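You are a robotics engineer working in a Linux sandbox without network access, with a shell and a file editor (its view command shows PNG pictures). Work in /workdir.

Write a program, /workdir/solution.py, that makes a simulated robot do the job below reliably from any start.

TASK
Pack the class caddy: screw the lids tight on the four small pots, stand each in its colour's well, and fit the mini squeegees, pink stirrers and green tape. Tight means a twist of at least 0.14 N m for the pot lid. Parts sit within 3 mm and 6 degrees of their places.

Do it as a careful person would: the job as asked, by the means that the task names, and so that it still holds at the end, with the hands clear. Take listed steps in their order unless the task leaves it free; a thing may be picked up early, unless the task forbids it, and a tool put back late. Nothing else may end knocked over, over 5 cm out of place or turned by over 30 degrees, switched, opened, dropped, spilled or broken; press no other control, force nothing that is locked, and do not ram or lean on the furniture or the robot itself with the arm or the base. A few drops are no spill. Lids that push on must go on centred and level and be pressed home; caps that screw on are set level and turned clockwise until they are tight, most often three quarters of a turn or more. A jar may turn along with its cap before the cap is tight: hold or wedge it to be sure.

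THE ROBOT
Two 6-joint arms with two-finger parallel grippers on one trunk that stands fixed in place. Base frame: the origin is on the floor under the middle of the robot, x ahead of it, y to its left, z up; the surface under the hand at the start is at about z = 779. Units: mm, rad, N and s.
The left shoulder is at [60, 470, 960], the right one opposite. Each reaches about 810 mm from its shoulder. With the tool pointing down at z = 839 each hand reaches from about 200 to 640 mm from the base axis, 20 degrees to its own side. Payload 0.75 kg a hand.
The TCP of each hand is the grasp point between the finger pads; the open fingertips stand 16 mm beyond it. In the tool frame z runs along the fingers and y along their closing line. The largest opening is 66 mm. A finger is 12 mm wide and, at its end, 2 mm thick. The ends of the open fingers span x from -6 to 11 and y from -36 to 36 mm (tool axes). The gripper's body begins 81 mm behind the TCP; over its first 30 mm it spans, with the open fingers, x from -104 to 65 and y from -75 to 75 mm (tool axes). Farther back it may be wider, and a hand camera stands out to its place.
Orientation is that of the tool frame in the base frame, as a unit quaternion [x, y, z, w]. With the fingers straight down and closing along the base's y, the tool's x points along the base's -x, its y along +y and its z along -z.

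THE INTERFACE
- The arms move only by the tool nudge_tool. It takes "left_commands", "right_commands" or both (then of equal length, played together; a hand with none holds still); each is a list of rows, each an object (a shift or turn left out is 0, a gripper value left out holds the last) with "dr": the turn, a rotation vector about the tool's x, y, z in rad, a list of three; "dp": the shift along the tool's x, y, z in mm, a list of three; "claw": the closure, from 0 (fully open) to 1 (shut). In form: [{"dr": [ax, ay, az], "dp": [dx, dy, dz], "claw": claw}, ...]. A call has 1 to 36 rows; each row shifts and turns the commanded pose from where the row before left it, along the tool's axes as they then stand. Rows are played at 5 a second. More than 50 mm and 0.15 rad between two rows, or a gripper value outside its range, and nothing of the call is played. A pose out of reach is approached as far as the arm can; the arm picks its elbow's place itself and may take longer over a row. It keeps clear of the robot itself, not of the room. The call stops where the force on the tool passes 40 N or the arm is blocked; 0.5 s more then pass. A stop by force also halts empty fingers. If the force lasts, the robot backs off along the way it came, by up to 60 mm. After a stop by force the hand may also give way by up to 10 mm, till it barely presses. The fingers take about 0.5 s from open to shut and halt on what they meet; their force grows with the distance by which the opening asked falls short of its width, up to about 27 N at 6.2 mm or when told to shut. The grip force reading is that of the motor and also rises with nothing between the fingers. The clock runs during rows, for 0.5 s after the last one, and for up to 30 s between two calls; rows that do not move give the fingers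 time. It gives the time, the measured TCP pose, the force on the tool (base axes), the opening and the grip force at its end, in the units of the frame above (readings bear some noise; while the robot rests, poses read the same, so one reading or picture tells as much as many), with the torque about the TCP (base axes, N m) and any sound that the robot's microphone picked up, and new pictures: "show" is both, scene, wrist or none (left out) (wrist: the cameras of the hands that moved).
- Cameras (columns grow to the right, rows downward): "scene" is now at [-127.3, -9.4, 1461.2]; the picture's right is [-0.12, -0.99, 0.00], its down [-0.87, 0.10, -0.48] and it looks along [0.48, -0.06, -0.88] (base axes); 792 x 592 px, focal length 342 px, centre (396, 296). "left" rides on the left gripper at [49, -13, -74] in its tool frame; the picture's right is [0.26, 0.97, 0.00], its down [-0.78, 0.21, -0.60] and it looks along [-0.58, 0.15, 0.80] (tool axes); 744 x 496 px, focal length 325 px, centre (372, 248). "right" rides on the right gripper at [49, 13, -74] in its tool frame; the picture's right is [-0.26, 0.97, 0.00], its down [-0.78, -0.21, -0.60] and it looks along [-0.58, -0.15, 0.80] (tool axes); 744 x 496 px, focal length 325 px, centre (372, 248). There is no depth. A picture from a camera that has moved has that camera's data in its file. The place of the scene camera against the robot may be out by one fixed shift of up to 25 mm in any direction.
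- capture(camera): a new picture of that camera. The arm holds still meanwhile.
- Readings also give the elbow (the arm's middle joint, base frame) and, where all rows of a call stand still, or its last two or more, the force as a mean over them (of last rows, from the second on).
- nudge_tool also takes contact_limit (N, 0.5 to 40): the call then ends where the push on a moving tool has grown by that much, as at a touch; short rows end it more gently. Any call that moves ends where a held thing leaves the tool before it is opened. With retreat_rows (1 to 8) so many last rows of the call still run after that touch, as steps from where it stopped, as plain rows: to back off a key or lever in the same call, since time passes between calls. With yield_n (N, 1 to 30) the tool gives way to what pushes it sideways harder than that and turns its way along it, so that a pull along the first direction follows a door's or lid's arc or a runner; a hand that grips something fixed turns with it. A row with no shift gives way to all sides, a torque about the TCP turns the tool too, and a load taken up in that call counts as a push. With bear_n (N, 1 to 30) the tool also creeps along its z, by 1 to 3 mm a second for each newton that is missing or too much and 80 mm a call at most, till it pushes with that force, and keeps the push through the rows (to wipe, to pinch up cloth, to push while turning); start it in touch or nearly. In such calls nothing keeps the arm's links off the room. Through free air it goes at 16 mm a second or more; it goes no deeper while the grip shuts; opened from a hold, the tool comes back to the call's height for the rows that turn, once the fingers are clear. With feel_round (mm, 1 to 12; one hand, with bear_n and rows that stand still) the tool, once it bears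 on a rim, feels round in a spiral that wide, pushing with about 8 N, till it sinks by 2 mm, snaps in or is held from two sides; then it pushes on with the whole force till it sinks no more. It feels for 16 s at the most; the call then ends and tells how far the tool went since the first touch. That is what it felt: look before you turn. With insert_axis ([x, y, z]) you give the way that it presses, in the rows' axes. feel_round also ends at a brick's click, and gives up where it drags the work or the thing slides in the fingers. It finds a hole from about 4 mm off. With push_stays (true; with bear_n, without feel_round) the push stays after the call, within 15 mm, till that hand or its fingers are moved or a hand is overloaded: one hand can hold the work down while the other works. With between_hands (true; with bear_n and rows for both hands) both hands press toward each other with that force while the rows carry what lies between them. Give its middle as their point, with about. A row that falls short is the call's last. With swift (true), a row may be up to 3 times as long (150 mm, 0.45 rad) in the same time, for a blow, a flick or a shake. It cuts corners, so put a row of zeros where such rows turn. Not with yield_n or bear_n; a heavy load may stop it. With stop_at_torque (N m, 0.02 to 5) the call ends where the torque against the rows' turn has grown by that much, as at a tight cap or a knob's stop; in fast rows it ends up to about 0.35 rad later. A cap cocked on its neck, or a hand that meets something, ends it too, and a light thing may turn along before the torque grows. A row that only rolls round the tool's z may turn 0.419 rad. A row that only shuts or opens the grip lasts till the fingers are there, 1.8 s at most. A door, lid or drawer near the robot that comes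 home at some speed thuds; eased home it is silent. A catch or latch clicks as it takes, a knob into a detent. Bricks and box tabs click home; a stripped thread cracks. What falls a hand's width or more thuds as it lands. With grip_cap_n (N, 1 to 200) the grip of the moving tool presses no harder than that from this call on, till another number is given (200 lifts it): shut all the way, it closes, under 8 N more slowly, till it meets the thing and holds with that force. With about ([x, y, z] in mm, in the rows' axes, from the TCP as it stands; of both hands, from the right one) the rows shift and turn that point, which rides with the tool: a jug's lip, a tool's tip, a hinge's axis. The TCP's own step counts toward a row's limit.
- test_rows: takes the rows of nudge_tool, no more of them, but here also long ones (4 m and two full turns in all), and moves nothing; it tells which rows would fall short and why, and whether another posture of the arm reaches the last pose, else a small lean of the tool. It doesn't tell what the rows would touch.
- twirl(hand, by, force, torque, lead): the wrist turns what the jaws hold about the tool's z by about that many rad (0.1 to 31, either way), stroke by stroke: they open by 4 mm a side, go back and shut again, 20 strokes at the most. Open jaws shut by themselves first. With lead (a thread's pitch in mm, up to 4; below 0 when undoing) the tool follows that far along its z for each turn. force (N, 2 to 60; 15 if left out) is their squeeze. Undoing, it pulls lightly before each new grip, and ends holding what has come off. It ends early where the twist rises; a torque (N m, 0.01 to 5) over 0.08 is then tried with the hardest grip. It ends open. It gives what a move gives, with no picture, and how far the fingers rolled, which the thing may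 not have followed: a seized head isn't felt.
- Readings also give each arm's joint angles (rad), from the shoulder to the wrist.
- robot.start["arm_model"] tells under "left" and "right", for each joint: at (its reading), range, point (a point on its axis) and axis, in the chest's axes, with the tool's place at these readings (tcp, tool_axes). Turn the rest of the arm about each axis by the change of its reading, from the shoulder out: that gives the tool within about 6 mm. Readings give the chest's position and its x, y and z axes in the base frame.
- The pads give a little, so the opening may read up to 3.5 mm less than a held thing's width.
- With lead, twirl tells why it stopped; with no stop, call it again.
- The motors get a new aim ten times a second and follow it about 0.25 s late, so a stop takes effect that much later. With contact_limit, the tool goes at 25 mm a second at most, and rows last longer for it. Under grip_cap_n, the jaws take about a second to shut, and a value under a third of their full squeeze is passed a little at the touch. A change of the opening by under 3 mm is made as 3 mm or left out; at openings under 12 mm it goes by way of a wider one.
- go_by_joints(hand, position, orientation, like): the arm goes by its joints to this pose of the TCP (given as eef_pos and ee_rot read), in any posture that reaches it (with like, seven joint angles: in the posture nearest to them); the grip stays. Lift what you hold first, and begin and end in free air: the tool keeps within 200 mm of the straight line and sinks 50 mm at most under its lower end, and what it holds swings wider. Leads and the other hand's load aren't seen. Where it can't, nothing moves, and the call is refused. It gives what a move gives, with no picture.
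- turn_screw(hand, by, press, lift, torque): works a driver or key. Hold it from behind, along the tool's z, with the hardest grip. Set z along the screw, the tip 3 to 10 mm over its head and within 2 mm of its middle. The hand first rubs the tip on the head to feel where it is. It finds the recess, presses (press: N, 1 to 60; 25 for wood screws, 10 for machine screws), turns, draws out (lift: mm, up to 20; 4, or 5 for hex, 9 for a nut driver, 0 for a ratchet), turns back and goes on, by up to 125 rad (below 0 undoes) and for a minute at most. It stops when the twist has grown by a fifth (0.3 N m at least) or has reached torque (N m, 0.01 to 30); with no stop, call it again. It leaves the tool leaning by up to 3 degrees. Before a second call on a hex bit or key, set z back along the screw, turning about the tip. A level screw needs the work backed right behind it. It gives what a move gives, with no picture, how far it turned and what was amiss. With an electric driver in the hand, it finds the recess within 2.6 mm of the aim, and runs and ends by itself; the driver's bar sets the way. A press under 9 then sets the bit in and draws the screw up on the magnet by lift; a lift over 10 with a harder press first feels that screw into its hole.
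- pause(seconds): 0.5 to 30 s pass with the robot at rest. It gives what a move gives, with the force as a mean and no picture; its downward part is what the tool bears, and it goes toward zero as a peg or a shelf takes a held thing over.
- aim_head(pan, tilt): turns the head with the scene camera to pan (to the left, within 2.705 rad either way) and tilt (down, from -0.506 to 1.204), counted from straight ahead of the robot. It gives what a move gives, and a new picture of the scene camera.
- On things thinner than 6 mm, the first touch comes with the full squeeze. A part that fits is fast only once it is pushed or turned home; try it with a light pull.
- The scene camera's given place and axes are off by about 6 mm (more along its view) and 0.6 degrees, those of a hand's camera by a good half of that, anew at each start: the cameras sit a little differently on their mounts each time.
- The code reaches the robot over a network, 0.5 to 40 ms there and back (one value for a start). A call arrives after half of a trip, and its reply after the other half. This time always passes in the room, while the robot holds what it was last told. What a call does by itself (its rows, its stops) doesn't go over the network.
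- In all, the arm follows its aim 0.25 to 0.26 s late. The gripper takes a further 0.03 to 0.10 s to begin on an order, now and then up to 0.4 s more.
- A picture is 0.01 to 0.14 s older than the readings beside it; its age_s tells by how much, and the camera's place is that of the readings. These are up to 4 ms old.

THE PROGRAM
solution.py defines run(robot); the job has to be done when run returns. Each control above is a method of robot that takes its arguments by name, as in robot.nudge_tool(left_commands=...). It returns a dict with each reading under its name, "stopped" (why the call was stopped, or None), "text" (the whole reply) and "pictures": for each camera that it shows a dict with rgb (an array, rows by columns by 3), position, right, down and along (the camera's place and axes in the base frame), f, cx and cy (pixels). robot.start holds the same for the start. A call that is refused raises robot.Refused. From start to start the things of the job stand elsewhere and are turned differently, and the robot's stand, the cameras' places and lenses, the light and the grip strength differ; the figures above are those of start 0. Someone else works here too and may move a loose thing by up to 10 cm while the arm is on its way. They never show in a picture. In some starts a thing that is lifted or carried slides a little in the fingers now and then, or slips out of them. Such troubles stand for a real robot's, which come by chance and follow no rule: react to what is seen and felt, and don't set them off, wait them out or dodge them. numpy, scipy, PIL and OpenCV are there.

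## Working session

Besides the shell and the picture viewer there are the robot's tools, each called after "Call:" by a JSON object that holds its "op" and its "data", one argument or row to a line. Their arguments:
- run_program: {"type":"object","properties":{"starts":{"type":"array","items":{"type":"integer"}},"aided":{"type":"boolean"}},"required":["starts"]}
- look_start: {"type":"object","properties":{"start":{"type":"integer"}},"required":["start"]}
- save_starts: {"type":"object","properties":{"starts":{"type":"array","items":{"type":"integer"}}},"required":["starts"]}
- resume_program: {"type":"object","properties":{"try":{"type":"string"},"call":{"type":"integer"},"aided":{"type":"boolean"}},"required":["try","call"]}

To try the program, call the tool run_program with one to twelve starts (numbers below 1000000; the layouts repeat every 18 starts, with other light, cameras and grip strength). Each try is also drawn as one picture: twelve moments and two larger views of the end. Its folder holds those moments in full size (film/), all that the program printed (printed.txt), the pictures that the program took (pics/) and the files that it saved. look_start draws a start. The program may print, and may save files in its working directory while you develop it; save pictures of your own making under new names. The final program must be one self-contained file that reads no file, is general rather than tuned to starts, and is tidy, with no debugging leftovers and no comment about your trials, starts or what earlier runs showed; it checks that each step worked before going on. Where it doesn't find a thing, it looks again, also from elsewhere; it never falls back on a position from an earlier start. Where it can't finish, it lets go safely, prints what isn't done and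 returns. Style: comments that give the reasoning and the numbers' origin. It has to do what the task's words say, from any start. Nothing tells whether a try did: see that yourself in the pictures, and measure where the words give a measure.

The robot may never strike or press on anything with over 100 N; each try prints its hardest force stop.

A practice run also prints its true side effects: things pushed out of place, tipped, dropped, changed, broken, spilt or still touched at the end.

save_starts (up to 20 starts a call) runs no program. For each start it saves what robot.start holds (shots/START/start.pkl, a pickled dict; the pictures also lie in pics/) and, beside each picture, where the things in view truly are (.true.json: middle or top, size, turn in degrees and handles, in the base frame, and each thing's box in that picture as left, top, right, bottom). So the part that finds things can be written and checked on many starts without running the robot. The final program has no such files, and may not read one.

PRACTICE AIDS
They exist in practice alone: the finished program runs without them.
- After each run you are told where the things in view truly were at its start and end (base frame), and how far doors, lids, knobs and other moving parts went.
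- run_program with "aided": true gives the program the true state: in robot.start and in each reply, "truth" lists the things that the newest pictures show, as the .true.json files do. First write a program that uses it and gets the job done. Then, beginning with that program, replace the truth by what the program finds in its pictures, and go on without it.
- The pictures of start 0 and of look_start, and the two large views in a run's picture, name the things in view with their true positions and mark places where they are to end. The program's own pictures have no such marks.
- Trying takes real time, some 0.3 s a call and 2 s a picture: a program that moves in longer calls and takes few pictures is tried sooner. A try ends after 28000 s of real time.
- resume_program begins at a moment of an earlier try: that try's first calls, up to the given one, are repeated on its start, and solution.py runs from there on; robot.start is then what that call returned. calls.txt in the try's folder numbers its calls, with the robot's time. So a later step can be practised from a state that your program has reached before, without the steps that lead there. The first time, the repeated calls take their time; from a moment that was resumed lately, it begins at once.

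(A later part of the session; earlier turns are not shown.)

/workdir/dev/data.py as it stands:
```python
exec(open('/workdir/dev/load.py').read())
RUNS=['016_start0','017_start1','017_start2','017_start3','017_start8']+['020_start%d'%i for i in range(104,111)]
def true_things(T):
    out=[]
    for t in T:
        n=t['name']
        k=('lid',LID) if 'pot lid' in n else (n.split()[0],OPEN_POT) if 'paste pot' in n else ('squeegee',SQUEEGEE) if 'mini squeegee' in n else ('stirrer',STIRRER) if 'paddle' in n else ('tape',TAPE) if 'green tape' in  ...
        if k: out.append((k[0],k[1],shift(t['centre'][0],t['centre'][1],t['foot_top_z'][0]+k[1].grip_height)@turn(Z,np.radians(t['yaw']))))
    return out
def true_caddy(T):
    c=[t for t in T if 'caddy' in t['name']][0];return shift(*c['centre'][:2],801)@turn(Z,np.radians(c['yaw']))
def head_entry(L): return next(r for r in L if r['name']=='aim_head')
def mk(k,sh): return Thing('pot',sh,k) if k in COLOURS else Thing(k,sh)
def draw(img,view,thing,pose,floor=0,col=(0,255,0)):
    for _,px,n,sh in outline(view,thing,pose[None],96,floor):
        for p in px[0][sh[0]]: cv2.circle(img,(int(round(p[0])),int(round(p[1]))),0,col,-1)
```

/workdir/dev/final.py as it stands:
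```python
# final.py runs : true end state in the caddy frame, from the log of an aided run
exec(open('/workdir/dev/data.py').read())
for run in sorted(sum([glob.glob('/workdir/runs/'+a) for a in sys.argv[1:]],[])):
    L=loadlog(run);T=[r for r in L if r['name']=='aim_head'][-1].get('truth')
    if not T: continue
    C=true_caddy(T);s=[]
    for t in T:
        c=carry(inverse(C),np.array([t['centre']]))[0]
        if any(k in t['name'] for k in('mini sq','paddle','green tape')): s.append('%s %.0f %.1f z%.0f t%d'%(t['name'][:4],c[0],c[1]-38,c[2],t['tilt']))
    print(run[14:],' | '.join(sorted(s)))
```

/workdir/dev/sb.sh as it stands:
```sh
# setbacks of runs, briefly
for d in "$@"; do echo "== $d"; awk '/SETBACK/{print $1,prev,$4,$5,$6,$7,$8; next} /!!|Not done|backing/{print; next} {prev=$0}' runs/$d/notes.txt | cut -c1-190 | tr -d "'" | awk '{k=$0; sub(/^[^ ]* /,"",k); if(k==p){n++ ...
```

Call:
{"op": "run_program", "data": {
  "starts": [36,37,38,39,42,43,44,47,48,50],
  "aided": true
}}

```text
start 36: the program ran to its end; ended at 1005 s after 690 calls; force stops 0; side effects: none; picture: runs/043_start36/film.png
truly, at the start (base frame, mm): class caddy middle [438.0, 44.0, 800.0], turned -97.0 degrees; red paste pot middle [280.0, 167.0, 797.0], turned 171.0 degrees; yellow paste pot middle [415.0, 285.0, 797.0], turned -96.0 degrees; white paste pot middle [312.0, 288.0, 797.0], turned -155.0 degrees; blue paste pot middle [489.0, 253.0, 797.0], turned -1.0 degrees; mini squeegee middle [400.0, -193.0, 810.0], turned -100.0 degrees; paddle stirrer middle [390.0, -249.0, 826.0], turned -100.0 degrees; mini squeegee middle [449.0, -202.0, 810.0], turned -100.0 degrees; paddle stirrer middle [439.0, -258.0, 826.0], turned -100.0 degrees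; green tape roll middle [266.0, -225.0, 786.0], turned -122.0 degrees; pot lid middle [281.0, 90.0, 785.0], turned -164.0 degrees; pot lid middle [219.0, -5.0, 785.0], turned -126.0 degrees; pot lid middle [235.0, 234.0, 785.0], turned 173.0 degrees; pot lid middle [279.0, -95.0, 785.0], turned -61.0 degrees; drying block middle [421.0, -221.0, 793.0], turned -100.0 degrees
truly, at the end (base frame, mm): class caddy middle [438.0, 43.0, 800.0], turned -97.0 degrees; red paste pot middle [421.0, 136.0, 804.0], turned -63.0 degrees; yellow paste pot middle [415.0, 76.0, 804.0], turned 3.0 degrees; white paste pot middle [407.0, 16.0, 804.0], turned -78.0 degrees; blue paste pot middle [400.0, -43.0, 804.0], turned 37.0 degrees; mini squeegee middle [488.0, 133.0, 812.0], turned -96.0 degrees; paddle stirrer middle [464.0, -63.0, 828.0], turned 83.0 degrees; mini squeegee middle [482.0, 83.0, 812.0], turned 83.0 degrees; paddle stirrer middle [468.0, -28.0, 828.0], turned -97.0 degrees; green tape roll middle [475.0, 23.0, 808.0], turned 82.0 degrees; pot lid middle [415.0, 76.0, 819.0], turned 5.0 degrees; pot lid middle [421.0, 136.0, 819.0], turned 30.0 degrees; pot lid middle [407.0, 16.0, 819.0], turned -49.0 degrees; pot lid middle [400.0, -43.0, 819.0], turned 137.0 degrees; drying block middle [420.0, -222.0, 793.0], turned -101.0 degrees; screen transfer middle [703.0, -450.0, 789.0], its own corners [[556.0, -221.0, 789.0], [556.0, -678.0, 789.0], [850.0, -678.0, 789.0], [850.0, -221.0, 789.0]], 99% lying open
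setbacks 5 not done 0

start 37: the program ran to its end; ended at 1152 s after 867 calls; force stops 0; side effects: none; picture: runs/043_start37/film.png
truly, at the start (base frame, mm): class caddy middle [465.0, -65.0, 800.0], turned -90.0 degrees; red paste pot middle [334.0, 108.0, 797.0], turned -61.0 degrees; yellow paste pot middle [480.0, 191.0, 797.0], turned -166.0 degrees; white paste pot middle [347.0, 184.0, 797.0], turned 91.0 degrees; blue paste pot middle [461.0, 118.0, 797.0], turned -71.0 degrees; mini squeegee middle [383.0, -259.0, 810.0], turned -94.0 degrees; paddle stirrer middle [379.0, -316.0, 826.0], turned -94.0 degrees; mini squeegee middle [433.0, -263.0, 810.0], turned -94.0 degrees; paddle stirrer middle [428.0, -320.0, 826.0], turned -94.0 degrees; green tape roll middle [547.0, -300.0, 787.0], turned 97.0 degrees; pot lid middle [315.0, 6.0, 785.0], turned 123.0 degrees; pot lid middle [331.0, -160.0, 785.0], turned -115.0 degrees; pot lid middle [305.0, -301.0, 785.0], turned 82.0 degrees; pot lid middle [449.0, -395.0, 785.0], turned -136.0 degrees; drying block middle [406.0, -285.0, 793.0], turned -94.0 degrees
truly, at the end (base frame, mm): class caddy middle [466.0, -65.0, 800.0], turned -90.0 degrees; red paste pot middle [437.0, 24.0, 804.0], turned 82.0 degrees; yellow paste pot middle [438.0, -35.0, 804.0], turned -96.0 degrees; white paste pot middle [438.0, -96.0, 804.0], turned -23.0 degrees; blue paste pot middle [439.0, -155.0, 804.0], turned 149.0 degrees; mini squeegee middle [503.0, 31.0, 812.0], turned -89.0 degrees; paddle stirrer middle [505.0, -167.0, 828.0], turned -89.0 degrees; mini squeegee middle [504.0, -20.0, 812.0], turned 90.0 degrees; paddle stirrer middle [504.0, -133.0, 828.0], turned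 90.0 degrees; green tape roll middle [504.0, -80.0, 808.0], turned 36.0 degrees; pot lid middle [437.0, 24.0, 819.0], turned -59.0 degrees; pot lid middle [438.0, -35.0, 819.0], turned -16.0 degrees; pot lid middle [439.0, -155.0, 819.0], turned -177.0 degrees; pot lid middle [438.0, -96.0, 819.0], turned -96.0 degrees; drying block middle [405.0, -285.0, 793.0], turned -95.0 degrees
setbacks 5 not done 0

start 38: the program ran to its end; ended at 1041 s after 711 calls; force stops 0; side effects: none; picture: runs/043_start38/film.png
truly, at the start (base frame, mm): class caddy middle [540.0, 21.0, 800.0], turned -85.0 degrees; red paste pot middle [421.0, 46.0, 797.0], turned -177.0 degrees; yellow paste pot middle [583.0, 302.0, 797.0], turned -30.0 degrees; white paste pot middle [436.0, 270.0, 797.0], turned 74.0 degrees; blue paste pot middle [546.0, 225.0, 797.0], turned -104.0 degrees; mini squeegee middle [485.0, -153.0, 810.0], turned -90.0 degrees; paddle stirrer middle [485.0, -210.0, 826.0], turned -90.0 degrees; mini squeegee middle [535.0, -153.0, 810.0], turned -90.0 degrees; paddle stirrer middle [535.0, -210.0, 826.0], turned -90.0 degrees; green tape roll middle [462.0, -286.0, 786.0], turned -60.0 degrees; pot lid middle [323.0, 82.0, 785.0], turned -29.0 degrees; pot lid middle [407.0, 192.0, 785.0], turned -20.0 degrees; pot lid middle [369.0, -44.0, 785.0], turned -91.0 degrees; pot lid middle [367.0, -207.0, 785.0], turned 177.0 degrees; drying block middle [510.0, -177.0, 793.0], turned -90.0 degrees
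truly, at the end (base frame, mm): class caddy middle [523.0, 21.0, 800.0], turned -84.0 degrees; red paste pot middle [487.0, 108.0, 804.0], turned -40.0 degrees; yellow paste pot middle [492.0, 47.0, 804.0], turned -144.0 degrees; white paste pot middle [498.0, -12.0, 804.0], turned 164.0 degrees; blue paste pot middle [505.0, -71.0, 804.0], turned -121.0 degrees; mini squeegee middle [551.0, 119.0, 812.0], turned -84.0 degrees; paddle stirrer middle [571.0, -78.0, 829.0], turned -85.0 degrees; mini squeegee middle [556.0, 69.0, 812.0], turned -85.0 degrees; paddle stirrer middle [567.0, -44.0, 828.0], turned -84.0 degrees; green tape roll middle [562.0, 9.0, 808.0], turned 170.0 degrees; pot lid middle [487.0, 108.0, 819.0], turned 152.0 degrees; pot lid middle [492.0, 47.0, 819.0], turned -78.0 degrees; pot lid middle [498.0, -12.0, 819.0], turned 163.0 degrees; pot lid middle [505.0, -71.0, 819.0], turned -79.0 degrees; drying block middle [508.0, -177.0, 793.0], turned -91.0 degrees
setbacks 3 not done 0

start 39: the program ran to its end; ended at 1332 s after 1048 calls; force stops 0; side effects: none; picture: runs/043_start39/film.png
truly, at the start (base frame, mm): class caddy middle [516.0, -109.0, 800.0], turned -92.0 degrees; red paste pot middle [375.0, 94.0, 797.0], turned 67.0 degrees; yellow paste pot middle [576.0, 150.0, 797.0], turned -179.0 degrees; white paste pot middle [456.0, 140.0, 797.0], turned -111.0 degrees; blue paste pot middle [574.0, 75.0, 797.0], turned -58.0 degrees; mini squeegee middle [490.0, -292.0, 810.0], turned -83.0 degrees; paddle stirrer middle [497.0, -349.0, 826.0], turned -83.0 degrees; mini squeegee middle [540.0, -286.0, 810.0], turned -83.0 degrees; paddle stirrer middle [547.0, -343.0, 826.0], turned -83.0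 degrees; green tape roll middle [387.0, -446.0, 786.0], turned -124.0 degrees; pot lid middle [371.0, -26.0, 785.0], turned 10.0 degrees; pot lid middle [383.0, -99.0, 785.0], turned 10.0 degrees; pot lid middle [372.0, -173.0, 785.0], turned -22.0 degrees; pot lid middle [369.0, -287.0, 785.0], turned -110.0 degrees; drying block middle [518.0, -313.0, 793.0], turned -83.0 degrees
truly, at the end (base frame, mm): class caddy middle [512.0, -112.0, 800.0], turned -91.0 degrees; red paste pot middle [487.0, -21.0, 804.0], turned 153.0 degrees; yellow paste pot middle [486.0, -81.0, 804.0], turned -75.0 degrees; white paste pot middle [484.0, -141.0, 804.0], turned -1.0 degrees; blue paste pot middle [483.0, -201.0, 804.0], turned 170.0 degrees; mini squeegee middle [552.0, -19.0, 812.0], turned -91.0 degrees; paddle stirrer middle [548.0, -180.0, 828.0], turned -92.0 degrees; mini squeegee middle [552.0, -68.0, 812.0], turned -91.0 degrees; paddle stirrer middle [547.0, -215.0, 828.0], turned -91.0 degrees; green tape roll middle [550.0, -128.0, 808.0], turned 115.0 degrees; pot lid middle [487.0, -21.0, 819.0], turned -117.0 degrees; pot lid middle [486.0, -81.0, 819.0], turned 30.0 degrees; pot lid middle [484.0, -141.0, 819.0], turned 45.0 degrees; pot lid middle [483.0, -201.0, 819.0], turned 25.0 degrees; drying block middle [517.0, -313.0, 793.0], turned -84.0 degrees
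setbacks 8 not done 0

start 42: the program ran to its end; ended at 1538 s after 1057 calls; force stops 0; side effects: none; picture: runs/043_start42/film.png
truly, at the start (base frame, mm): class caddy middle [543.0, 43.0, 800.0], turned -86.0 degrees; red paste pot middle [343.0, 225.0, 797.0], turned -37.0 degrees; yellow paste pot middle [585.0, 254.0, 797.0], turned 177.0 degrees; white paste pot middle [408.0, 135.0, 797.0], turned -52.0 degrees; blue paste pot middle [432.0, 244.0, 797.0], turned 72.0 degrees; mini squeegee middle [480.0, -143.0, 810.0], turned -79.0 degrees; paddle stirrer middle [492.0, -199.0, 826.0], turned -79.0 degrees; mini squeegee middle [529.0, -134.0, 810.0], turned -79.0 degrees; paddle stirrer middle [541.0, -189.0, 826.0], turned -79.0 degrees; green tape roll middle [414.0, -107.0, 786.0], turned 89.0 degrees; pot lid middle [339.0, -87.0, 785.0], turned 31.0 degrees; pot lid middle [412.0, 60.0, 785.0], turned -100.0 degrees; pot lid middle [415.0, -40.0, 785.0], turned -108.0 degrees; pot lid middle [396.0, -222.0, 785.0], turned 76.0 degrees; drying block middle [510.0, -162.0, 793.0], turned -79.0 degrees
truly, at the end (base frame, mm): class caddy middle [544.0, 42.0, 800.0], turned -86.0 degrees; red paste pot middle [510.0, 130.0, 804.0], turned 77.0 degrees; yellow paste pot middle [515.0, 70.0, 804.0], turned -104.0 degrees; white paste pot middle [518.0, 10.0, 804.0], turned -116.0 degrees; blue paste pot middle [523.0, -50.0, 804.0], turned 149.0 degrees; mini squeegee middle [576.0, 139.0, 812.0], turned -86.0 degrees; paddle stirrer middle [587.0, -24.0, 828.0], turned -87.0 degrees; mini squeegee middle [580.0, 89.0, 812.0], turned -86.0 degrees; paddle stirrer middle [589.0, -58.0, 829.0], turned -86.0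 degrees; green tape roll middle [583.0, 28.0, 808.0], turned 64.0 degrees; pot lid middle [518.0, 10.0, 819.0], turned 148.0 degrees; pot lid middle [510.0, 130.0, 819.0], turned 139.0 degrees; pot lid middle [515.0, 70.0, 819.0], turned 71.0 degrees; pot lid middle [523.0, -50.0, 819.0], turned 1.0 degrees; drying block middle [508.0, -161.0, 793.0], turned -79.0 degrees
setbacks 15 not done 0

start 43: the program ran to its end; ended at 969 s after 635 calls; force stops 0; side effects: none; picture: runs/043_start43/film.png
truly, at the start (base frame, mm): class caddy middle [546.0, -29.0, 800.0], turned -86.0 degrees; red paste pot middle [425.0, 93.0, 797.0], turned -73.0 degrees; yellow paste pot middle [357.0, 167.0, 797.0], turned -89.0 degrees; white paste pot middle [424.0, 202.0, 797.0], turned 165.0 degrees; blue paste pot middle [527.0, 167.0, 797.0], turned -111.0 degrees; mini squeegee middle [494.0, -213.0, 810.0], turned -81.0 degrees; paddle stirrer middle [503.0, -270.0, 826.0], turned -81.0 degrees; mini squeegee middle [544.0, -205.0, 810.0], turned -81.0 degrees; paddle stirrer middle [553.0, -262.0, 826.0], turned -81.0 degrees; green tape roll middle [321.0, -270.0, 786.0], turned 159.0 degrees; pot lid middle [391.0, -10.0, 785.0], turned 180.0 degrees; pot lid middle [398.0, -97.0, 785.0], turned -96.0 degrees; pot lid middle [422.0, -187.0, 785.0], turned 159.0 degrees; pot lid middle [473.0, -443.0, 785.0], turned 80.0 degrees; drying block middle [523.0, -233.0, 793.0], turned -81.0 degrees
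truly, at the end (base frame, mm): class caddy middle [546.0, -29.0, 800.0], turned -86.0 degrees; red paste pot middle [512.0, 58.0, 804.0], turned 62.0 degrees; yellow paste pot middle [515.0, -2.0, 804.0], turned -3.0 degrees; white paste pot middle [520.0, -61.0, 804.0], turned -87.0 degrees; blue paste pot middle [524.0, -121.0, 804.0], turned 39.0 degrees; mini squeegee middle [577.0, 69.0, 812.0], turned -85.0 degrees; paddle stirrer middle [590.0, -130.0, 828.0], turned -86.0 degrees; mini squeegee middle [580.0, 18.0, 812.0], turned -86.0 degrees; paddle stirrer middle [588.0, -95.0, 828.0], turned -90.0 degrees; green tape roll middle [585.0, -42.0, 808.0], turned -63.0 degrees; pot lid middle [512.0, 58.0, 819.0], turned -77.0 degrees; pot lid middle [524.0, -121.0, 819.0], turned -114.0 degrees; pot lid middle [520.0, -61.0, 819.0], turned 36.0 degrees; pot lid middle [515.0, -2.0, 819.0], turned 136.0 degrees; drying block middle [522.0, -234.0, 793.0], turned -82.0 degrees
setbacks 1 not done 0

start 44: the program ran to its end; ended at 1134 s after 776 calls; force stops 0; side effects: none; picture: runs/043_start44/film.png
truly, at the start (base frame, mm): class caddy middle [588.0, -19.0, 800.0], turned -84.0 degrees; red paste pot middle [408.0, 183.0, 797.0], turned 51.0 degrees; yellow paste pot middle [636.0, 166.0, 797.0], turned 82.0 degrees; white paste pot middle [486.0, 184.0, 797.0], turned 55.0 degrees; blue paste pot middle [414.0, 87.0, 797.0], turned 78.0 degrees; mini squeegee middle [515.0, -245.0, 810.0], turned -79.0 degrees; paddle stirrer middle [526.0, -301.0, 826.0], turned -79.0 degrees; mini squeegee middle [564.0, -235.0, 810.0], turned -79.0 degrees; paddle stirrer middle [575.0, -291.0, 826.0], turned -79.0 degrees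; green tape roll middle [654.0, -254.0, 787.0], turned 169.0 degrees; pot lid middle [562.0, 230.0, 785.0], turned 111.0 degrees; pot lid middle [435.0, 9.0, 785.0], turned -93.0 degrees; pot lid middle [491.0, -376.0, 785.0], turned -143.0 degrees; pot lid middle [437.0, -136.0, 785.0], turned -115.0 degrees; drying block middle [544.0, -264.0, 793.0], turned -79.0 degrees
truly, at the end (base frame, mm): class caddy middle [556.0, -27.0, 800.0], turned -85.0 degrees; red paste pot middle [520.0, 60.0, 804.0], turned 154.0 degrees; yellow paste pot middle [524.0, 1.0, 804.0], turned 62.0 degrees; white paste pot middle [530.0, -59.0, 804.0], turned -142.0 degrees; blue paste pot middle [536.0, -119.0, 804.0], turned -161.0 degrees; mini squeegee middle [585.0, 71.0, 812.0], turned -85.0 degrees; paddle stirrer middle [602.0, -126.0, 828.0], turned -85.0 degrees; mini squeegee middle [590.0, 21.0, 812.0], turned -85.0 degrees; paddle stirrer middle [599.0, -92.0, 828.0], turned -85.0 degrees; green tape roll middle [595.0, -39.0, 808.0], turned 112.0 degrees; pot lid middle [520.0, 60.0, 819.0], turned -66.0 degrees; pot lid middle [524.0, 1.0, 819.0], turned -21.0 degrees; pot lid middle [530.0, -59.0, 819.0], turned 169.0 degrees; pot lid middle [536.0, -119.0, 819.0], turned 138.0 degrees; drying block middle [543.0, -266.0, 793.0], turned -80.0 degrees
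setbacks 4 not done 0

start 47: the program ran to its end; ended at 1479 s after 801 calls; force stops 0; side effects: none; picture: runs/043_start47/film.png
truly, at the start (base frame, mm): class caddy middle [508.0, -56.0, 800.0], turned -89.0 degrees; red paste pot middle [387.0, 106.0, 797.0], turned -45.0 degrees; yellow paste pot middle [334.0, 179.0, 797.0], turned 8.0 degrees; white paste pot middle [574.0, 159.0, 797.0], turned -138.0 degrees; blue paste pot middle [500.0, 131.0, 797.0], turned -98.0 degrees; mini squeegee middle [475.0, -245.0, 810.0], turned -87.0 degrees; paddle stirrer middle [478.0, -302.0, 826.0], turned -87.0 degrees; mini squeegee middle [525.0, -242.0, 810.0], turned -87.0 degrees; paddle stirrer middle [528.0, -299.0, 826.0], turned -87.0 degrees; green tape roll middle [407.0, -264.0, 786.0], turned 94.0 degrees; pot lid middle [435.0, 200.0, 785.0], turned 89.0 degrees; pot lid middle [403.0, 7.0, 785.0], turned 91.0 degrees; pot lid middle [388.0, -93.0, 785.0], turned -70.0 degrees; pot lid middle [448.0, -400.0, 785.0], turned -50.0 degrees; drying block middle [501.0, -267.0, 793.0], turned -87.0 degrees
truly, at the end (base frame, mm): class caddy middle [509.0, -56.0, 800.0], turned -89.0 degrees; red paste pot middle [480.0, 34.0, 804.0], turned 54.0 degrees; yellow paste pot middle [481.0, -26.0, 804.0], turned 32.0 degrees; white paste pot middle [431.0, 196.0, 797.0], turned -108.0 degrees; blue paste pot middle [483.0, -146.0, 804.0], turned 26.0 degrees; mini squeegee middle [546.0, 39.0, 812.0], turned -89.0 degrees; paddle stirrer middle [548.0, -160.0, 829.0], turned 91.0 degrees; mini squeegee middle [545.0, -11.0, 812.0], turned -89.0 degrees; paddle stirrer middle [548.0, -124.0, 828.0], turned -90.0 degrees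; green tape roll middle [548.0, -71.0, 808.0], turned -85.0 degrees; pot lid middle [480.0, 34.0, 819.0], turned -66.0 degrees; pot lid middle [481.0, -26.0, 819.0], turned 132.0 degrees; pot lid middle [483.0, -146.0, 819.0], turned 29.0 degrees; pot lid middle [448.0, -400.0, 785.0], turned -50.0 degrees; drying block middle [501.0, -268.0, 793.0], turned -88.0 degrees
setbacks 12 not done 1

start 48: the program ran to its end; ended at 898 s after 645 calls; force stops 0; side effects: none; picture: runs/043_start48/film.png
truly, at the start (base frame, mm): class caddy middle [489.0, -127.0, 800.0], turned -83.0 degrees; red paste pot middle [366.0, 144.0, 797.0], turned 43.0 degrees; yellow paste pot middle [538.0, 63.0, 797.0], turned 13.0 degrees; white paste pot middle [303.0, 52.0, 797.0], turned -28.0 degrees; blue paste pot middle [392.0, 60.0, 797.0], turned -62.0 degrees; mini squeegee middle [462.0, -330.0, 810.0], turned -88.0 degrees; paddle stirrer middle [464.0, -387.0, 826.0], turned -88.0 degrees; mini squeegee middle [512.0, -328.0, 810.0], turned -88.0 degrees; paddle stirrer middle [514.0, -385.0, 826.0], turned -88.0 degrees; green tape roll middle [352.0, -407.0, 786.0], turned -163.0 degrees; pot lid middle [362.0, -85.0, 785.0], turned 1.0 degrees; pot lid middle [289.0, -73.0, 785.0], turned -10.0 degrees; pot lid middle [359.0, -169.0, 785.0], turned -63.0 degrees; pot lid middle [319.0, -285.0, 785.0], turned -107.0 degrees; drying block middle [488.0, -353.0, 793.0], turned -88.0 degrees; backing sheet middle [722.0, -40.0, 779.0], its own corners [[572.0, 190.0, 779.0], [572.0, -270.0, 779.0], [872.0, -270.0, 779.0], [872.0, 190.0, 779.0]], 100% lying open
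truly, at the end (base frame, mm): class caddy middle [490.0, -127.0, 800.0], turned -84.0 degrees; red paste pot middle [452.0, -42.0, 804.0], turned 177.0 degrees; yellow paste pot middle [459.0, -100.0, 804.0], turned 95.0 degrees; white paste pot middle [466.0, -160.0, 804.0], turned 55.0 degrees; blue paste pot middle [472.0, -220.0, 804.0], turned 130.0 degrees; mini squeegee middle [517.0, -29.0, 812.0], turned -83.0 degrees; paddle stirrer middle [539.0, -226.0, 828.0], turned -84.0 degrees; mini squeegee middle [523.0, -78.0, 812.0], turned -84.0 degrees; paddle stirrer middle [535.0, -191.0, 828.0], turned -85.0 degrees; green tape roll middle [530.0, -138.0, 808.0], turned 98.0 degrees; pot lid middle [459.0, -100.0, 819.0], turned 145.0 degrees; pot lid middle [452.0, -42.0, 819.0], turned 80.0 degrees; pot lid middle [466.0, -160.0, 819.0], turned 26.0 degrees; pot lid middle [472.0, -220.0, 819.0], turned 118.0 degrees; drying block middle [488.0, -352.0, 793.0], turned -87.0 degrees
setbacks 1 not done 0

start 50: the program ran to its end; ended at 939 s after 649 calls; force stops 0; side effects: none; picture: runs/043_start50/film.png
truly, at the start (base frame, mm): class caddy middle [470.0, -17.0, 800.0], turned -96.0 degrees; red paste pot middle [425.0, 160.0, 797.0], turned -110.0 degrees; yellow paste pot middle [570.0, 244.0, 797.0], turned -107.0 degrees; white paste pot middle [410.0, 246.0, 797.0], turned 159.0 degrees; blue paste pot middle [565.0, 166.0, 797.0], turned -52.0 degrees; mini squeegee middle [509.0, -194.0, 810.0], turned -96.0 degrees; paddle stirrer middle [503.0, -250.0, 826.0], turned -96.0 degrees; mini squeegee middle [559.0, -199.0, 810.0], turned -96.0 degrees; paddle stirrer middle [553.0, -256.0, 826.0], turned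 -96.0 degrees; green tape roll middle [459.0, -348.0, 786.0], turned -153.0 degrees; pot lid middle [328.0, 78.0, 785.0], turned -56.0 degrees; pot lid middle [348.0, 169.0, 785.0], turned -135.0 degrees; pot lid middle [402.0, -198.0, 785.0], turned -129.0 degrees; pot lid middle [346.0, -4.0, 785.0], turned -82.0 degrees; drying block middle [532.0, -220.0, 793.0], turned -96.0 degrees
truly, at the end (base frame, mm): class caddy middle [470.0, -18.0, 800.0], turned -97.0 degrees; red paste pot middle [453.0, 75.0, 804.0], turned 23.0 degrees; yellow paste pot middle [445.0, 15.0, 804.0], turned -7.0 degrees; white paste pot middle [439.0, -45.0, 804.0], turned -139.0 degrees; blue paste pot middle [431.0, -104.0, 804.0], turned 87.0 degrees; mini squeegee middle [519.0, 72.0, 812.0], turned -97.0 degrees; paddle stirrer middle [495.0, -125.0, 828.0], turned -97.0 degrees; mini squeegee middle [513.0, 22.0, 812.0], turned -97.0 degrees; paddle stirrer middle [499.0, -89.0, 828.0], turned -97.0 degrees; green tape roll middle [506.0, -37.0, 808.0], turned 35.0 degrees; pot lid middle [445.0, 15.0, 819.0], turned 111.0 degrees; pot lid middle [439.0, -45.0, 819.0], turned 15.0 degrees; pot lid middle [431.0, -104.0, 819.0], turned -111.0 degrees; pot lid middle [453.0, 75.0, 819.0], turned 88.0 degrees; drying block middle [531.0, -221.0, 793.0], turned -96.0 degrees
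setbacks 3 not done 0
```

```bash
cd /workdir; python3 dev/final.py '043_*'; sh dev/sb.sh 043_start47 043_start42 043_start39
```

```text
043_start36 gree 15 1.2 z7 t0 | mini -45 0.8 z11 t0 | mini -95 0.7 z11 t1 | padd 102 0.7 z27 t0 | padd 67 0.4 z27 t0
043_start37 gree 15 0.0 z7 t0 | mini -45 0.0 z11 t0 | mini -96 -1.0 z11 t0 | padd 102 1.0 z27 t0 | padd 68 0.0 z27 t0
043_start38 gree 16 -0.5 z7 t0 | mini -44 -0.2 z11 t0 | mini -95 0.1 z11 t2 | padd 103 -0.6 z28 t0 | padd 69 -1.0 z27 t0
043_start39 gree 15 0.3 z7 t0 | mini -45 1.2 z11 t0 | mini -94 0.4 z11 t0 | padd 102 -1.2 z27 t0 | padd 67 -0.8 z27 t0
043_start42 gree 17 -0.1 z7 t0 | mini -44 1.2 z11 t0 | mini -95 0.7 z11 t0 | padd 103 -0.1 z28 t1 | padd 69 0.3 z27 t0
043_start43 gree 16 -0.0 z7 t0 | mini -45 -0.8 z11 t0 | mini -96 -0.2 z11 t0 | padd 104 -1.2 z27 t0 | padd 69 -0.7 z27 t0
043_start44 gree 15 -0.2 z7 t0 | mini -45 0.1 z11 t1 | mini -95 -0.6 z11 t0 | padd 103 -0.8 z27 t0 | padd 69 -0.8 z27 t0
043_start47 gree 16 0.7 z7 t0 | mini -44 -1.2 z11 t2 | mini -94 0.7 z11 t0 | padd 105 -0.8 z28 t1 | padd 69 -0.2 z27 t0
043_start48 gree 15 0.6 z7 t0 | mini -45 -0.1 z11 t0 | mini -95 -0.9 z11 t0 | padd 104 0.4 z27 t0 | padd 68 0.1 z27 t0
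043_start50 gree 14 0.0 z7 t0 | mini -45 -0.2 z11 t0 | mini -95 -0.3 z11 t0 | padd 103 -0.1 z27 t0 | padd 67 -0.6 z27 t0
== 043_start47
[234 shut the white pot for packing: the white pot is not where it was seen [set_lid, sight]   
      (x3)
[293 shut the white pot for packing: the white pot is not where it was seen [prepare, bring, pick, seize, sight]
[315 shut the white pot for packing: the white pot is not where it was seen [set_lid, sight]   
[495 fit a squeegee at -95 mm: the squeegee does not sit right [run]    
[601 fit a stirrer at +68 mm: the stirrer does not sit right [run]    
[733 shut the white pot for packing: the white pot would not sit right in a hand [prepare, bring]   
[778 shut the white pot for packing: no grip takes the white pot to its place [prepare, bring, __init__, best_route] 
      (x4)
Not done: shut the white pot for packing
== 043_start42
   !! call 329 stopped in row 1 (left hand): the held thing left the tool; the commanded pose is now the measured one
   !! call 329 heard: thud
[329 shut the blue pot for packing: stopped in row 1 (left hand): the held thing left the tool; the commanded pose is now the measured one [tighten, travel, follow, send, play]
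[504 fit a squeegee at -95 mm: the squeegee does not sit right [run]    
      (x2)
   !! call 585 stopped in row 5 (left hand): the held thing left the tool; the commanded pose is now the measured one
[585 fit a squeegee at -45 mm: stopped in row 5 (left hand): the held thing left the tool; the commanded pose is now the measured one [run, goes_in, aim, travel, follow,
[680 fit a stirrer at +68 mm: the stirrer does not sit right [run]    
      (x2)
[779 inspect the caddy: not everything sits right []    
      (x8)
[1023 inspect the caddy: the stirrer is not where it was seen [check_seat, sight]   
== 043_start39
[358 shut the blue pot for packing: the blue pot is not in the left hand [run_down, wind_back, check_hold]  
[661 inspect the caddy: not everything sits right []    
[738 fit a squeegee at -45 mm: no grip takes the squeegee to its place [run, set_aside, __init__, best_route] 
[775 fit a squeegee at -45 mm: the squeegee does not sit right [run]    
      (x2)
[882 fit a squeegee at -45 mm: no grip takes the squeegee to its place [run, set_aside, __init__, best_route] 
[977 fit a squeegee at -45 mm: the squeegee would not go into its place [run]    
[1017 fit a squeegee at -45 mm: the squeegee does not sit right [run]    
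```

View /workdir/runs/043_start47/film.png

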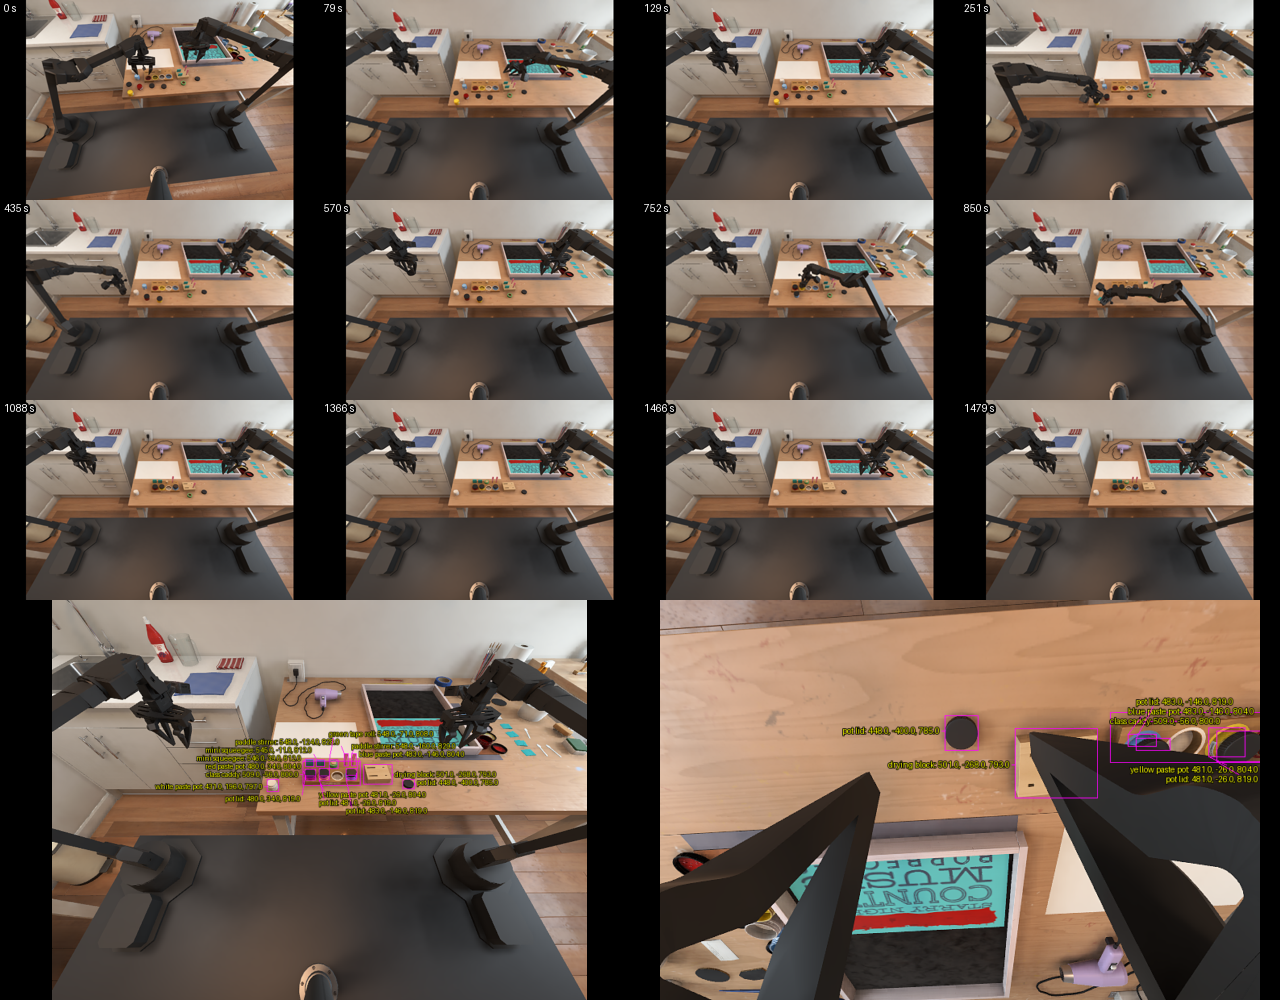

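```bash
cd /workdir; sed -n '/white pot/,$p' runs/043_start47/notes.txt | cut -c1-220 | head -90; cat dev/see.py; cat dev/state.py
```

```text
[181 306] shut the white pot for packing
shut the white pot for packing: the white pot is not where it was seen
[234 373] SETBACK ['set_lid', 'sight']
[239 378] shut the white pot for packing
shut the white pot for packing: the white pot is not where it was seen
[246 399] SETBACK ['set_lid', 'sight']
[251 404] shut the white pot for packing
[255 426]   tumbled white pot [(np.float64(0.78), array([424., 267., 796.]), np.float64(0.0)), (np.float64(0.46), array([427., 269., 801.]), np.float64(1.57)), (np.float64(0.54), array([410., 268., 801.]), np.float64(1.5
[258 436]   tumbled white pot []
shut the white pot for packing: the white pot is not where it was seen
[258 436] SETBACK ['set_lid', 'sight']
[263 441] shut the white pot for packing
[267 463]   tumbled white pot [(np.float64(0.38), array([633., 217., 801.]), np.float64(1.57)), (np.float64(0.38), array([633., 217., 801.]), np.float64(1.57))]
[272 478]   tumbled white pot []
[277 491]   tumbled white pot []
[281 499]   tumbled white pot [(np.float64(0.43), array([662., 343., 796.]), np.float64(0.0)), (np.float64(1.0), array([678., 352., 796.]), np.float64(0.0))]
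[293 513]   tumbled white pot []
shut the white pot for packing: the white pot is not where it was seen
[293 513] SETBACK ['prepare', 'bring', 'pick', 'seize', 'sight']
[300 521] shut the white pot for packing
[304 539]   tumbled white pot [(np.float64(1.0), array([432., 198., 796.]), np.float64(0.0)), (np.float64(1.0), array([432., 198., 796.]), np.float64(0.0))]
[315 557]   tumbled white pot []
shut the white pot for packing: the white pot is not where it was seen
[315 557] SETBACK ['set_lid', 'sight']
[320 563] shut the blue pot for packing
[324 585]   tumbled white pot [(np.float64(0.85), array([477., -82., 843.]), np.float64(0.14))]
[331 601]   set [-0.13 -0.13  0.69] grasp [ 1.07  0.03 11.65] -0.01
[332 605]   sank 2.5
[337 615]   sank 4.4
[357 643]   twists [0.22 0.37] friction 0.02
[371 662] fit a red pot at -90 mm
[375 682]   tumbled white pot [(np.float64(0.85), array([478., -83., 843.]), np.float64(0.06))]
[394 706]   [ 0.45  1.5  -5.65] home [  0.11   0.32 -13.77] lean 0.26
[394 706]   release [ -0.04   0.16 -13.77]
[398 710]   seat red pot [-0.77 -0.48  0.61  0.02 -0.01  0.15] True
[398 710] fit a yellow pot at -30 mm
[402 729]   tumbled white pot [(np.float64(0.85), array([478., -82., 843.]), np.float64(0.15))]
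[418 752]   [ 1.26  1.25 -5.49] home [  0.78   0.99 -13.48] lean -0.26
[418 752]   release [  0.88   1.7  -13.49]
[422 756]   seat yellow pot [-0.86  0.52  0.85 -0.02  0.   -0.15] True
[422 756] fit a blue pot at +90 mm
[427 776]   tumbled white pot [(np.float64(0.85), array([478., -83., 843.]), np.float64(0.12))]
[442 798]   [ 0.32  0.8  -6.61] home [  0.11   0.35 -13.75] lean 0.25
[442 798]   release [  0.02  -0.34 -13.75]
[446 802]   seat blue pot [-0.1  -0.32  0.79  0.02  0.01 -0.  ] True
[446 802] fit a squeegee at -95 mm
[450 819]   tumbled white pot [(np.float64(0.85), array([478., -82., 843.]), np.float64(0.11))]
[490 883]   [ 0.87 -0.27 -5.12] home [ -0.44  -0.33 -14.66] lean 0.78
[491 884]   release [ -0.12  -0.46 -14.52]
[495 887]   seat squeegee [ 0.77  2.76  0.39 -0.08  0.02 -0.02] False
fit a squeegee at -95 mm: the squeegee does not sit right
[495 887] SETBACK ['run']
[502 894] fit a squeegee at -95 mm
[506 912]   tumbled white pot [(np.float64(0.85), array([478., -83., 843.]), np.float64(0.15))]
[516 930]   inside [ -0.33   0.37 -13.62] home [  1.11   4.51 -14.07] lean -0.65
[520 933]   release [  1.1    0.61 -13.86]
[524 936]   seat squeegee [ 0.38  1.13  0.4  -0.03  0.01  0.  ] True
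[524 936] fit a squeegee at -45 mm
[528 956]   tumbled white pot [(np.float64(0.85), array([479., -82., 842.]), np.float64(0.12))]
[567 1027]   [ 0.44 -0.21 -3.75] home [  0.05   0.51 -14.51] lean 0.66
[568 1028]   release [ -0.12  -0.1  -14.6 ]
[572 1032]   seat squeegee [-0.44 -1.79  0.32  0.05 -0.01 -0.01] True
[572 1032] fit a stirrer at +68 mm
[576 1050]   tumbled white pot [(np.float64(0.85), array([478., -83., 843.]), np.float64(0.15))]
[593 1071]   [-1.06 -0.62 -6.43] home [ -1.73  -2.64 -14.44] lean 0.25
[597 1074]   release [ -0.81  -1.3  -14.41]
[601 1078]   seat stirrer [ 0.63  6.24  0.12 -0.11  0.01  0.06] False
fit a stirrer at +68 mm: the stirrer does not sit right
[601 1078] SETBACK ['run']
[608 1085] fit a stirrer at +68 mm
[612 1102]   tumbled white pot [(np.float64(0.85), array([477., -84., 843.]), np.float64(0.04))]
[623 1117]   inside [ -1.     0.6  -11.03] home [ -1.57  -2.79 -15.42] lean 0.40
[624 1118]   release [  0.35  -0.52 -15.36]
[628 1121]   seat stirrer [-0.17 -0.49  0.23  0.01 -0.   -0.04] True
[628 1121] fit a stirrer at +103 mm
[632 1139]   tumbled white pot [(np.float64(0.85), array([477., -84., 842.]), np.float64(0.1))]
[650 1165]   [ 0.91 -0.9  -8.76] home [  0.67  -0.99 -14.42] lean -0.12
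[651 1166]   release [  0.81   0.09 -13.99]
[655 1170]   seat stirrer [ 0.9   0.79  0.44 -0.01  0.02  0.01] True
[655 1170] fit a tape at +15 mm
[659 1190]   tumbled white pot [(np.float64(0.85), array([478., -82., 843.]), np.float64(0.14))]
[675 1217]   [ 0.77  0.06 -6.78] home [ -0.03   0.71 -19.75] lean -0.52
[675 1217]   release [ -0.08   0.77 -19.75]
[679 1221]   seat tape [ 0.29  0.79  0.58  0.01 -0.    0.15] True
[679 1221] inspect the caddy
[684 1242]   tumbled white pot [(np.float64(0.85), array([479., -82., 843.]), np.float64(0.15))]
[687 1253]   seat red pot [-0.51  0.26  0.81  0.02  0.    0.09] True
[687 1253]   seat yellow pot [-0.94  0.41  0.46 -0.01  0.   -0.15] True
[687 1253]   seat squeegee [ 0.66  1.18  0.21 -0.03  0.02 -0.  ] True
[687 1253]   seat squeegee [ 0.24 -1.24  0.08  0.04  0.01 -0.01] True
# usage: see.py run idx,idx|a-b [scale] [crop]
exec(open('/workdir/dev/data.py').read())
SH={'lid':LID,'tape':TAPE,'squeegee':SQUEEGEE,'stirrer':STIRRER}
def things_of(r):
    out=[]
    for k,c,shut,pose,grasp,seat in r['world']['things']:
        t=Thing(k,SH.get(k) or (SHUT_POT if shut else OPEN_POT),c);t.pose,t.grasp,t.seat=pose,grasp,seat
        if shut: t.tones=[c,'lid']
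        out.append(t)
    return out
def see(L,idx,sc=1,crop=None,cols=4):
    T=[]
    for i in idx:
        r=L[i];nxt=next((x for x in L[i+1:] if 'world' in x),r)
        if 'scene' in r['pictures']:
            img=pic(r,'scene')['rgb'][150:400,200:600];img=cv2.resize(img,(744,465),interpolation=cv2.INTER_CUBIC)
        else:
            a,v=view_at(L,i);img=v.rgb.copy()
            for t in things_of(nxt):
                if t.grasp is not None:
                    if abs(a.width-t.shape.width)<5: draw(img,v,t,a.pose@t.grasp)
                elif t.pose is not None and carry(inverse(v.camera)@t.pose,np.zeros((1,3)))[0,2]>40: draw(img,v,t,t.pose,t.floor(),(0,255,255))
            if nxt['world']['caddy'] is not None:
                px=v.project(MARKS,nxt['world']['caddy'])
                for p in px[v.shows(px)]: cv2.circle(img,(int(round(p[0])),int(round(p[1]))),0,(255,0,255),-1)
            if crop: img=img[crop[1]:crop[3],crop[0]:crop[2]].copy()
        cv2.putText(img,'%d %s'%(i,'.'.join(r['stack'][-3:-1])),(3,14),0,0.5,(255,255,255));T.append(img)
    montage(T,cols,sc=sc)
if __name__=='__main__':
    L=loadlog(sys.argv[1]);idx=[]
    for s in sys.argv[2].split(','):
        a,b=(s.split('-')*2)[:2];idx+=[i for i in range(int(a),min(int(b)+1,len(L))) if L[i]['pictures']]
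    sc=float(sys.argv[3]) if len(sys.argv)>3 else 0.6
    crop=eval(sys.argv[4]) if len(sys.argv)>4 else None
    w=(crop[2]-crop[0] if crop else 744)*sc
    see(L,idx,sc,crop,max(1,min(len(idx),int(1850//w))))
# rebuilds the program's world at a call of a logged run
__name__='x'
exec(open('/workdir/dev/see.py').read())
say=print
def world_at(L,i):
    r=L[i];w=World([arm_at(L,i,s) for s in('left','right')]);nxt=L[min(i+1,len(L)-1)]
    w.caddy,w.block=r['world']['caddy'],r['world']['block']
    n=sum(k=='lid' for k,*_ in r['world']['things']);w.lids=w.lids[:n]
    for t,(k,c,shut,pose,grasp,seat) in zip(w.things,r['world']['things']):
        if shut: t.shape,t.tones=SHUT_POT,[c,'lid']
        t.pose,t.grasp,t.seat=pose,grasp,seat
        if t.slot is not None and (pose is None or grasp is not None or apart(pose,w.block@t.slot)>8): t.slot=None
        if grasp is not None:
            a=min(w.arms,key=lambda a:abs(a.width-t.shape.width+1.2));a.load=t
    j=next(k for k,x in enumerate(L) if 'world' in x and x['world']['things'][0][3] is not None)
    if j<i-1:
        w0=world_at(L,j+0) if j!=i else w
        w.area=w0.area
    else: w.survey_area()
    return w
```

```bash
cd /workdir; python3 dev/see.py 043_start47 228-258,304-315 0.8
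```

```text
(no output)
```

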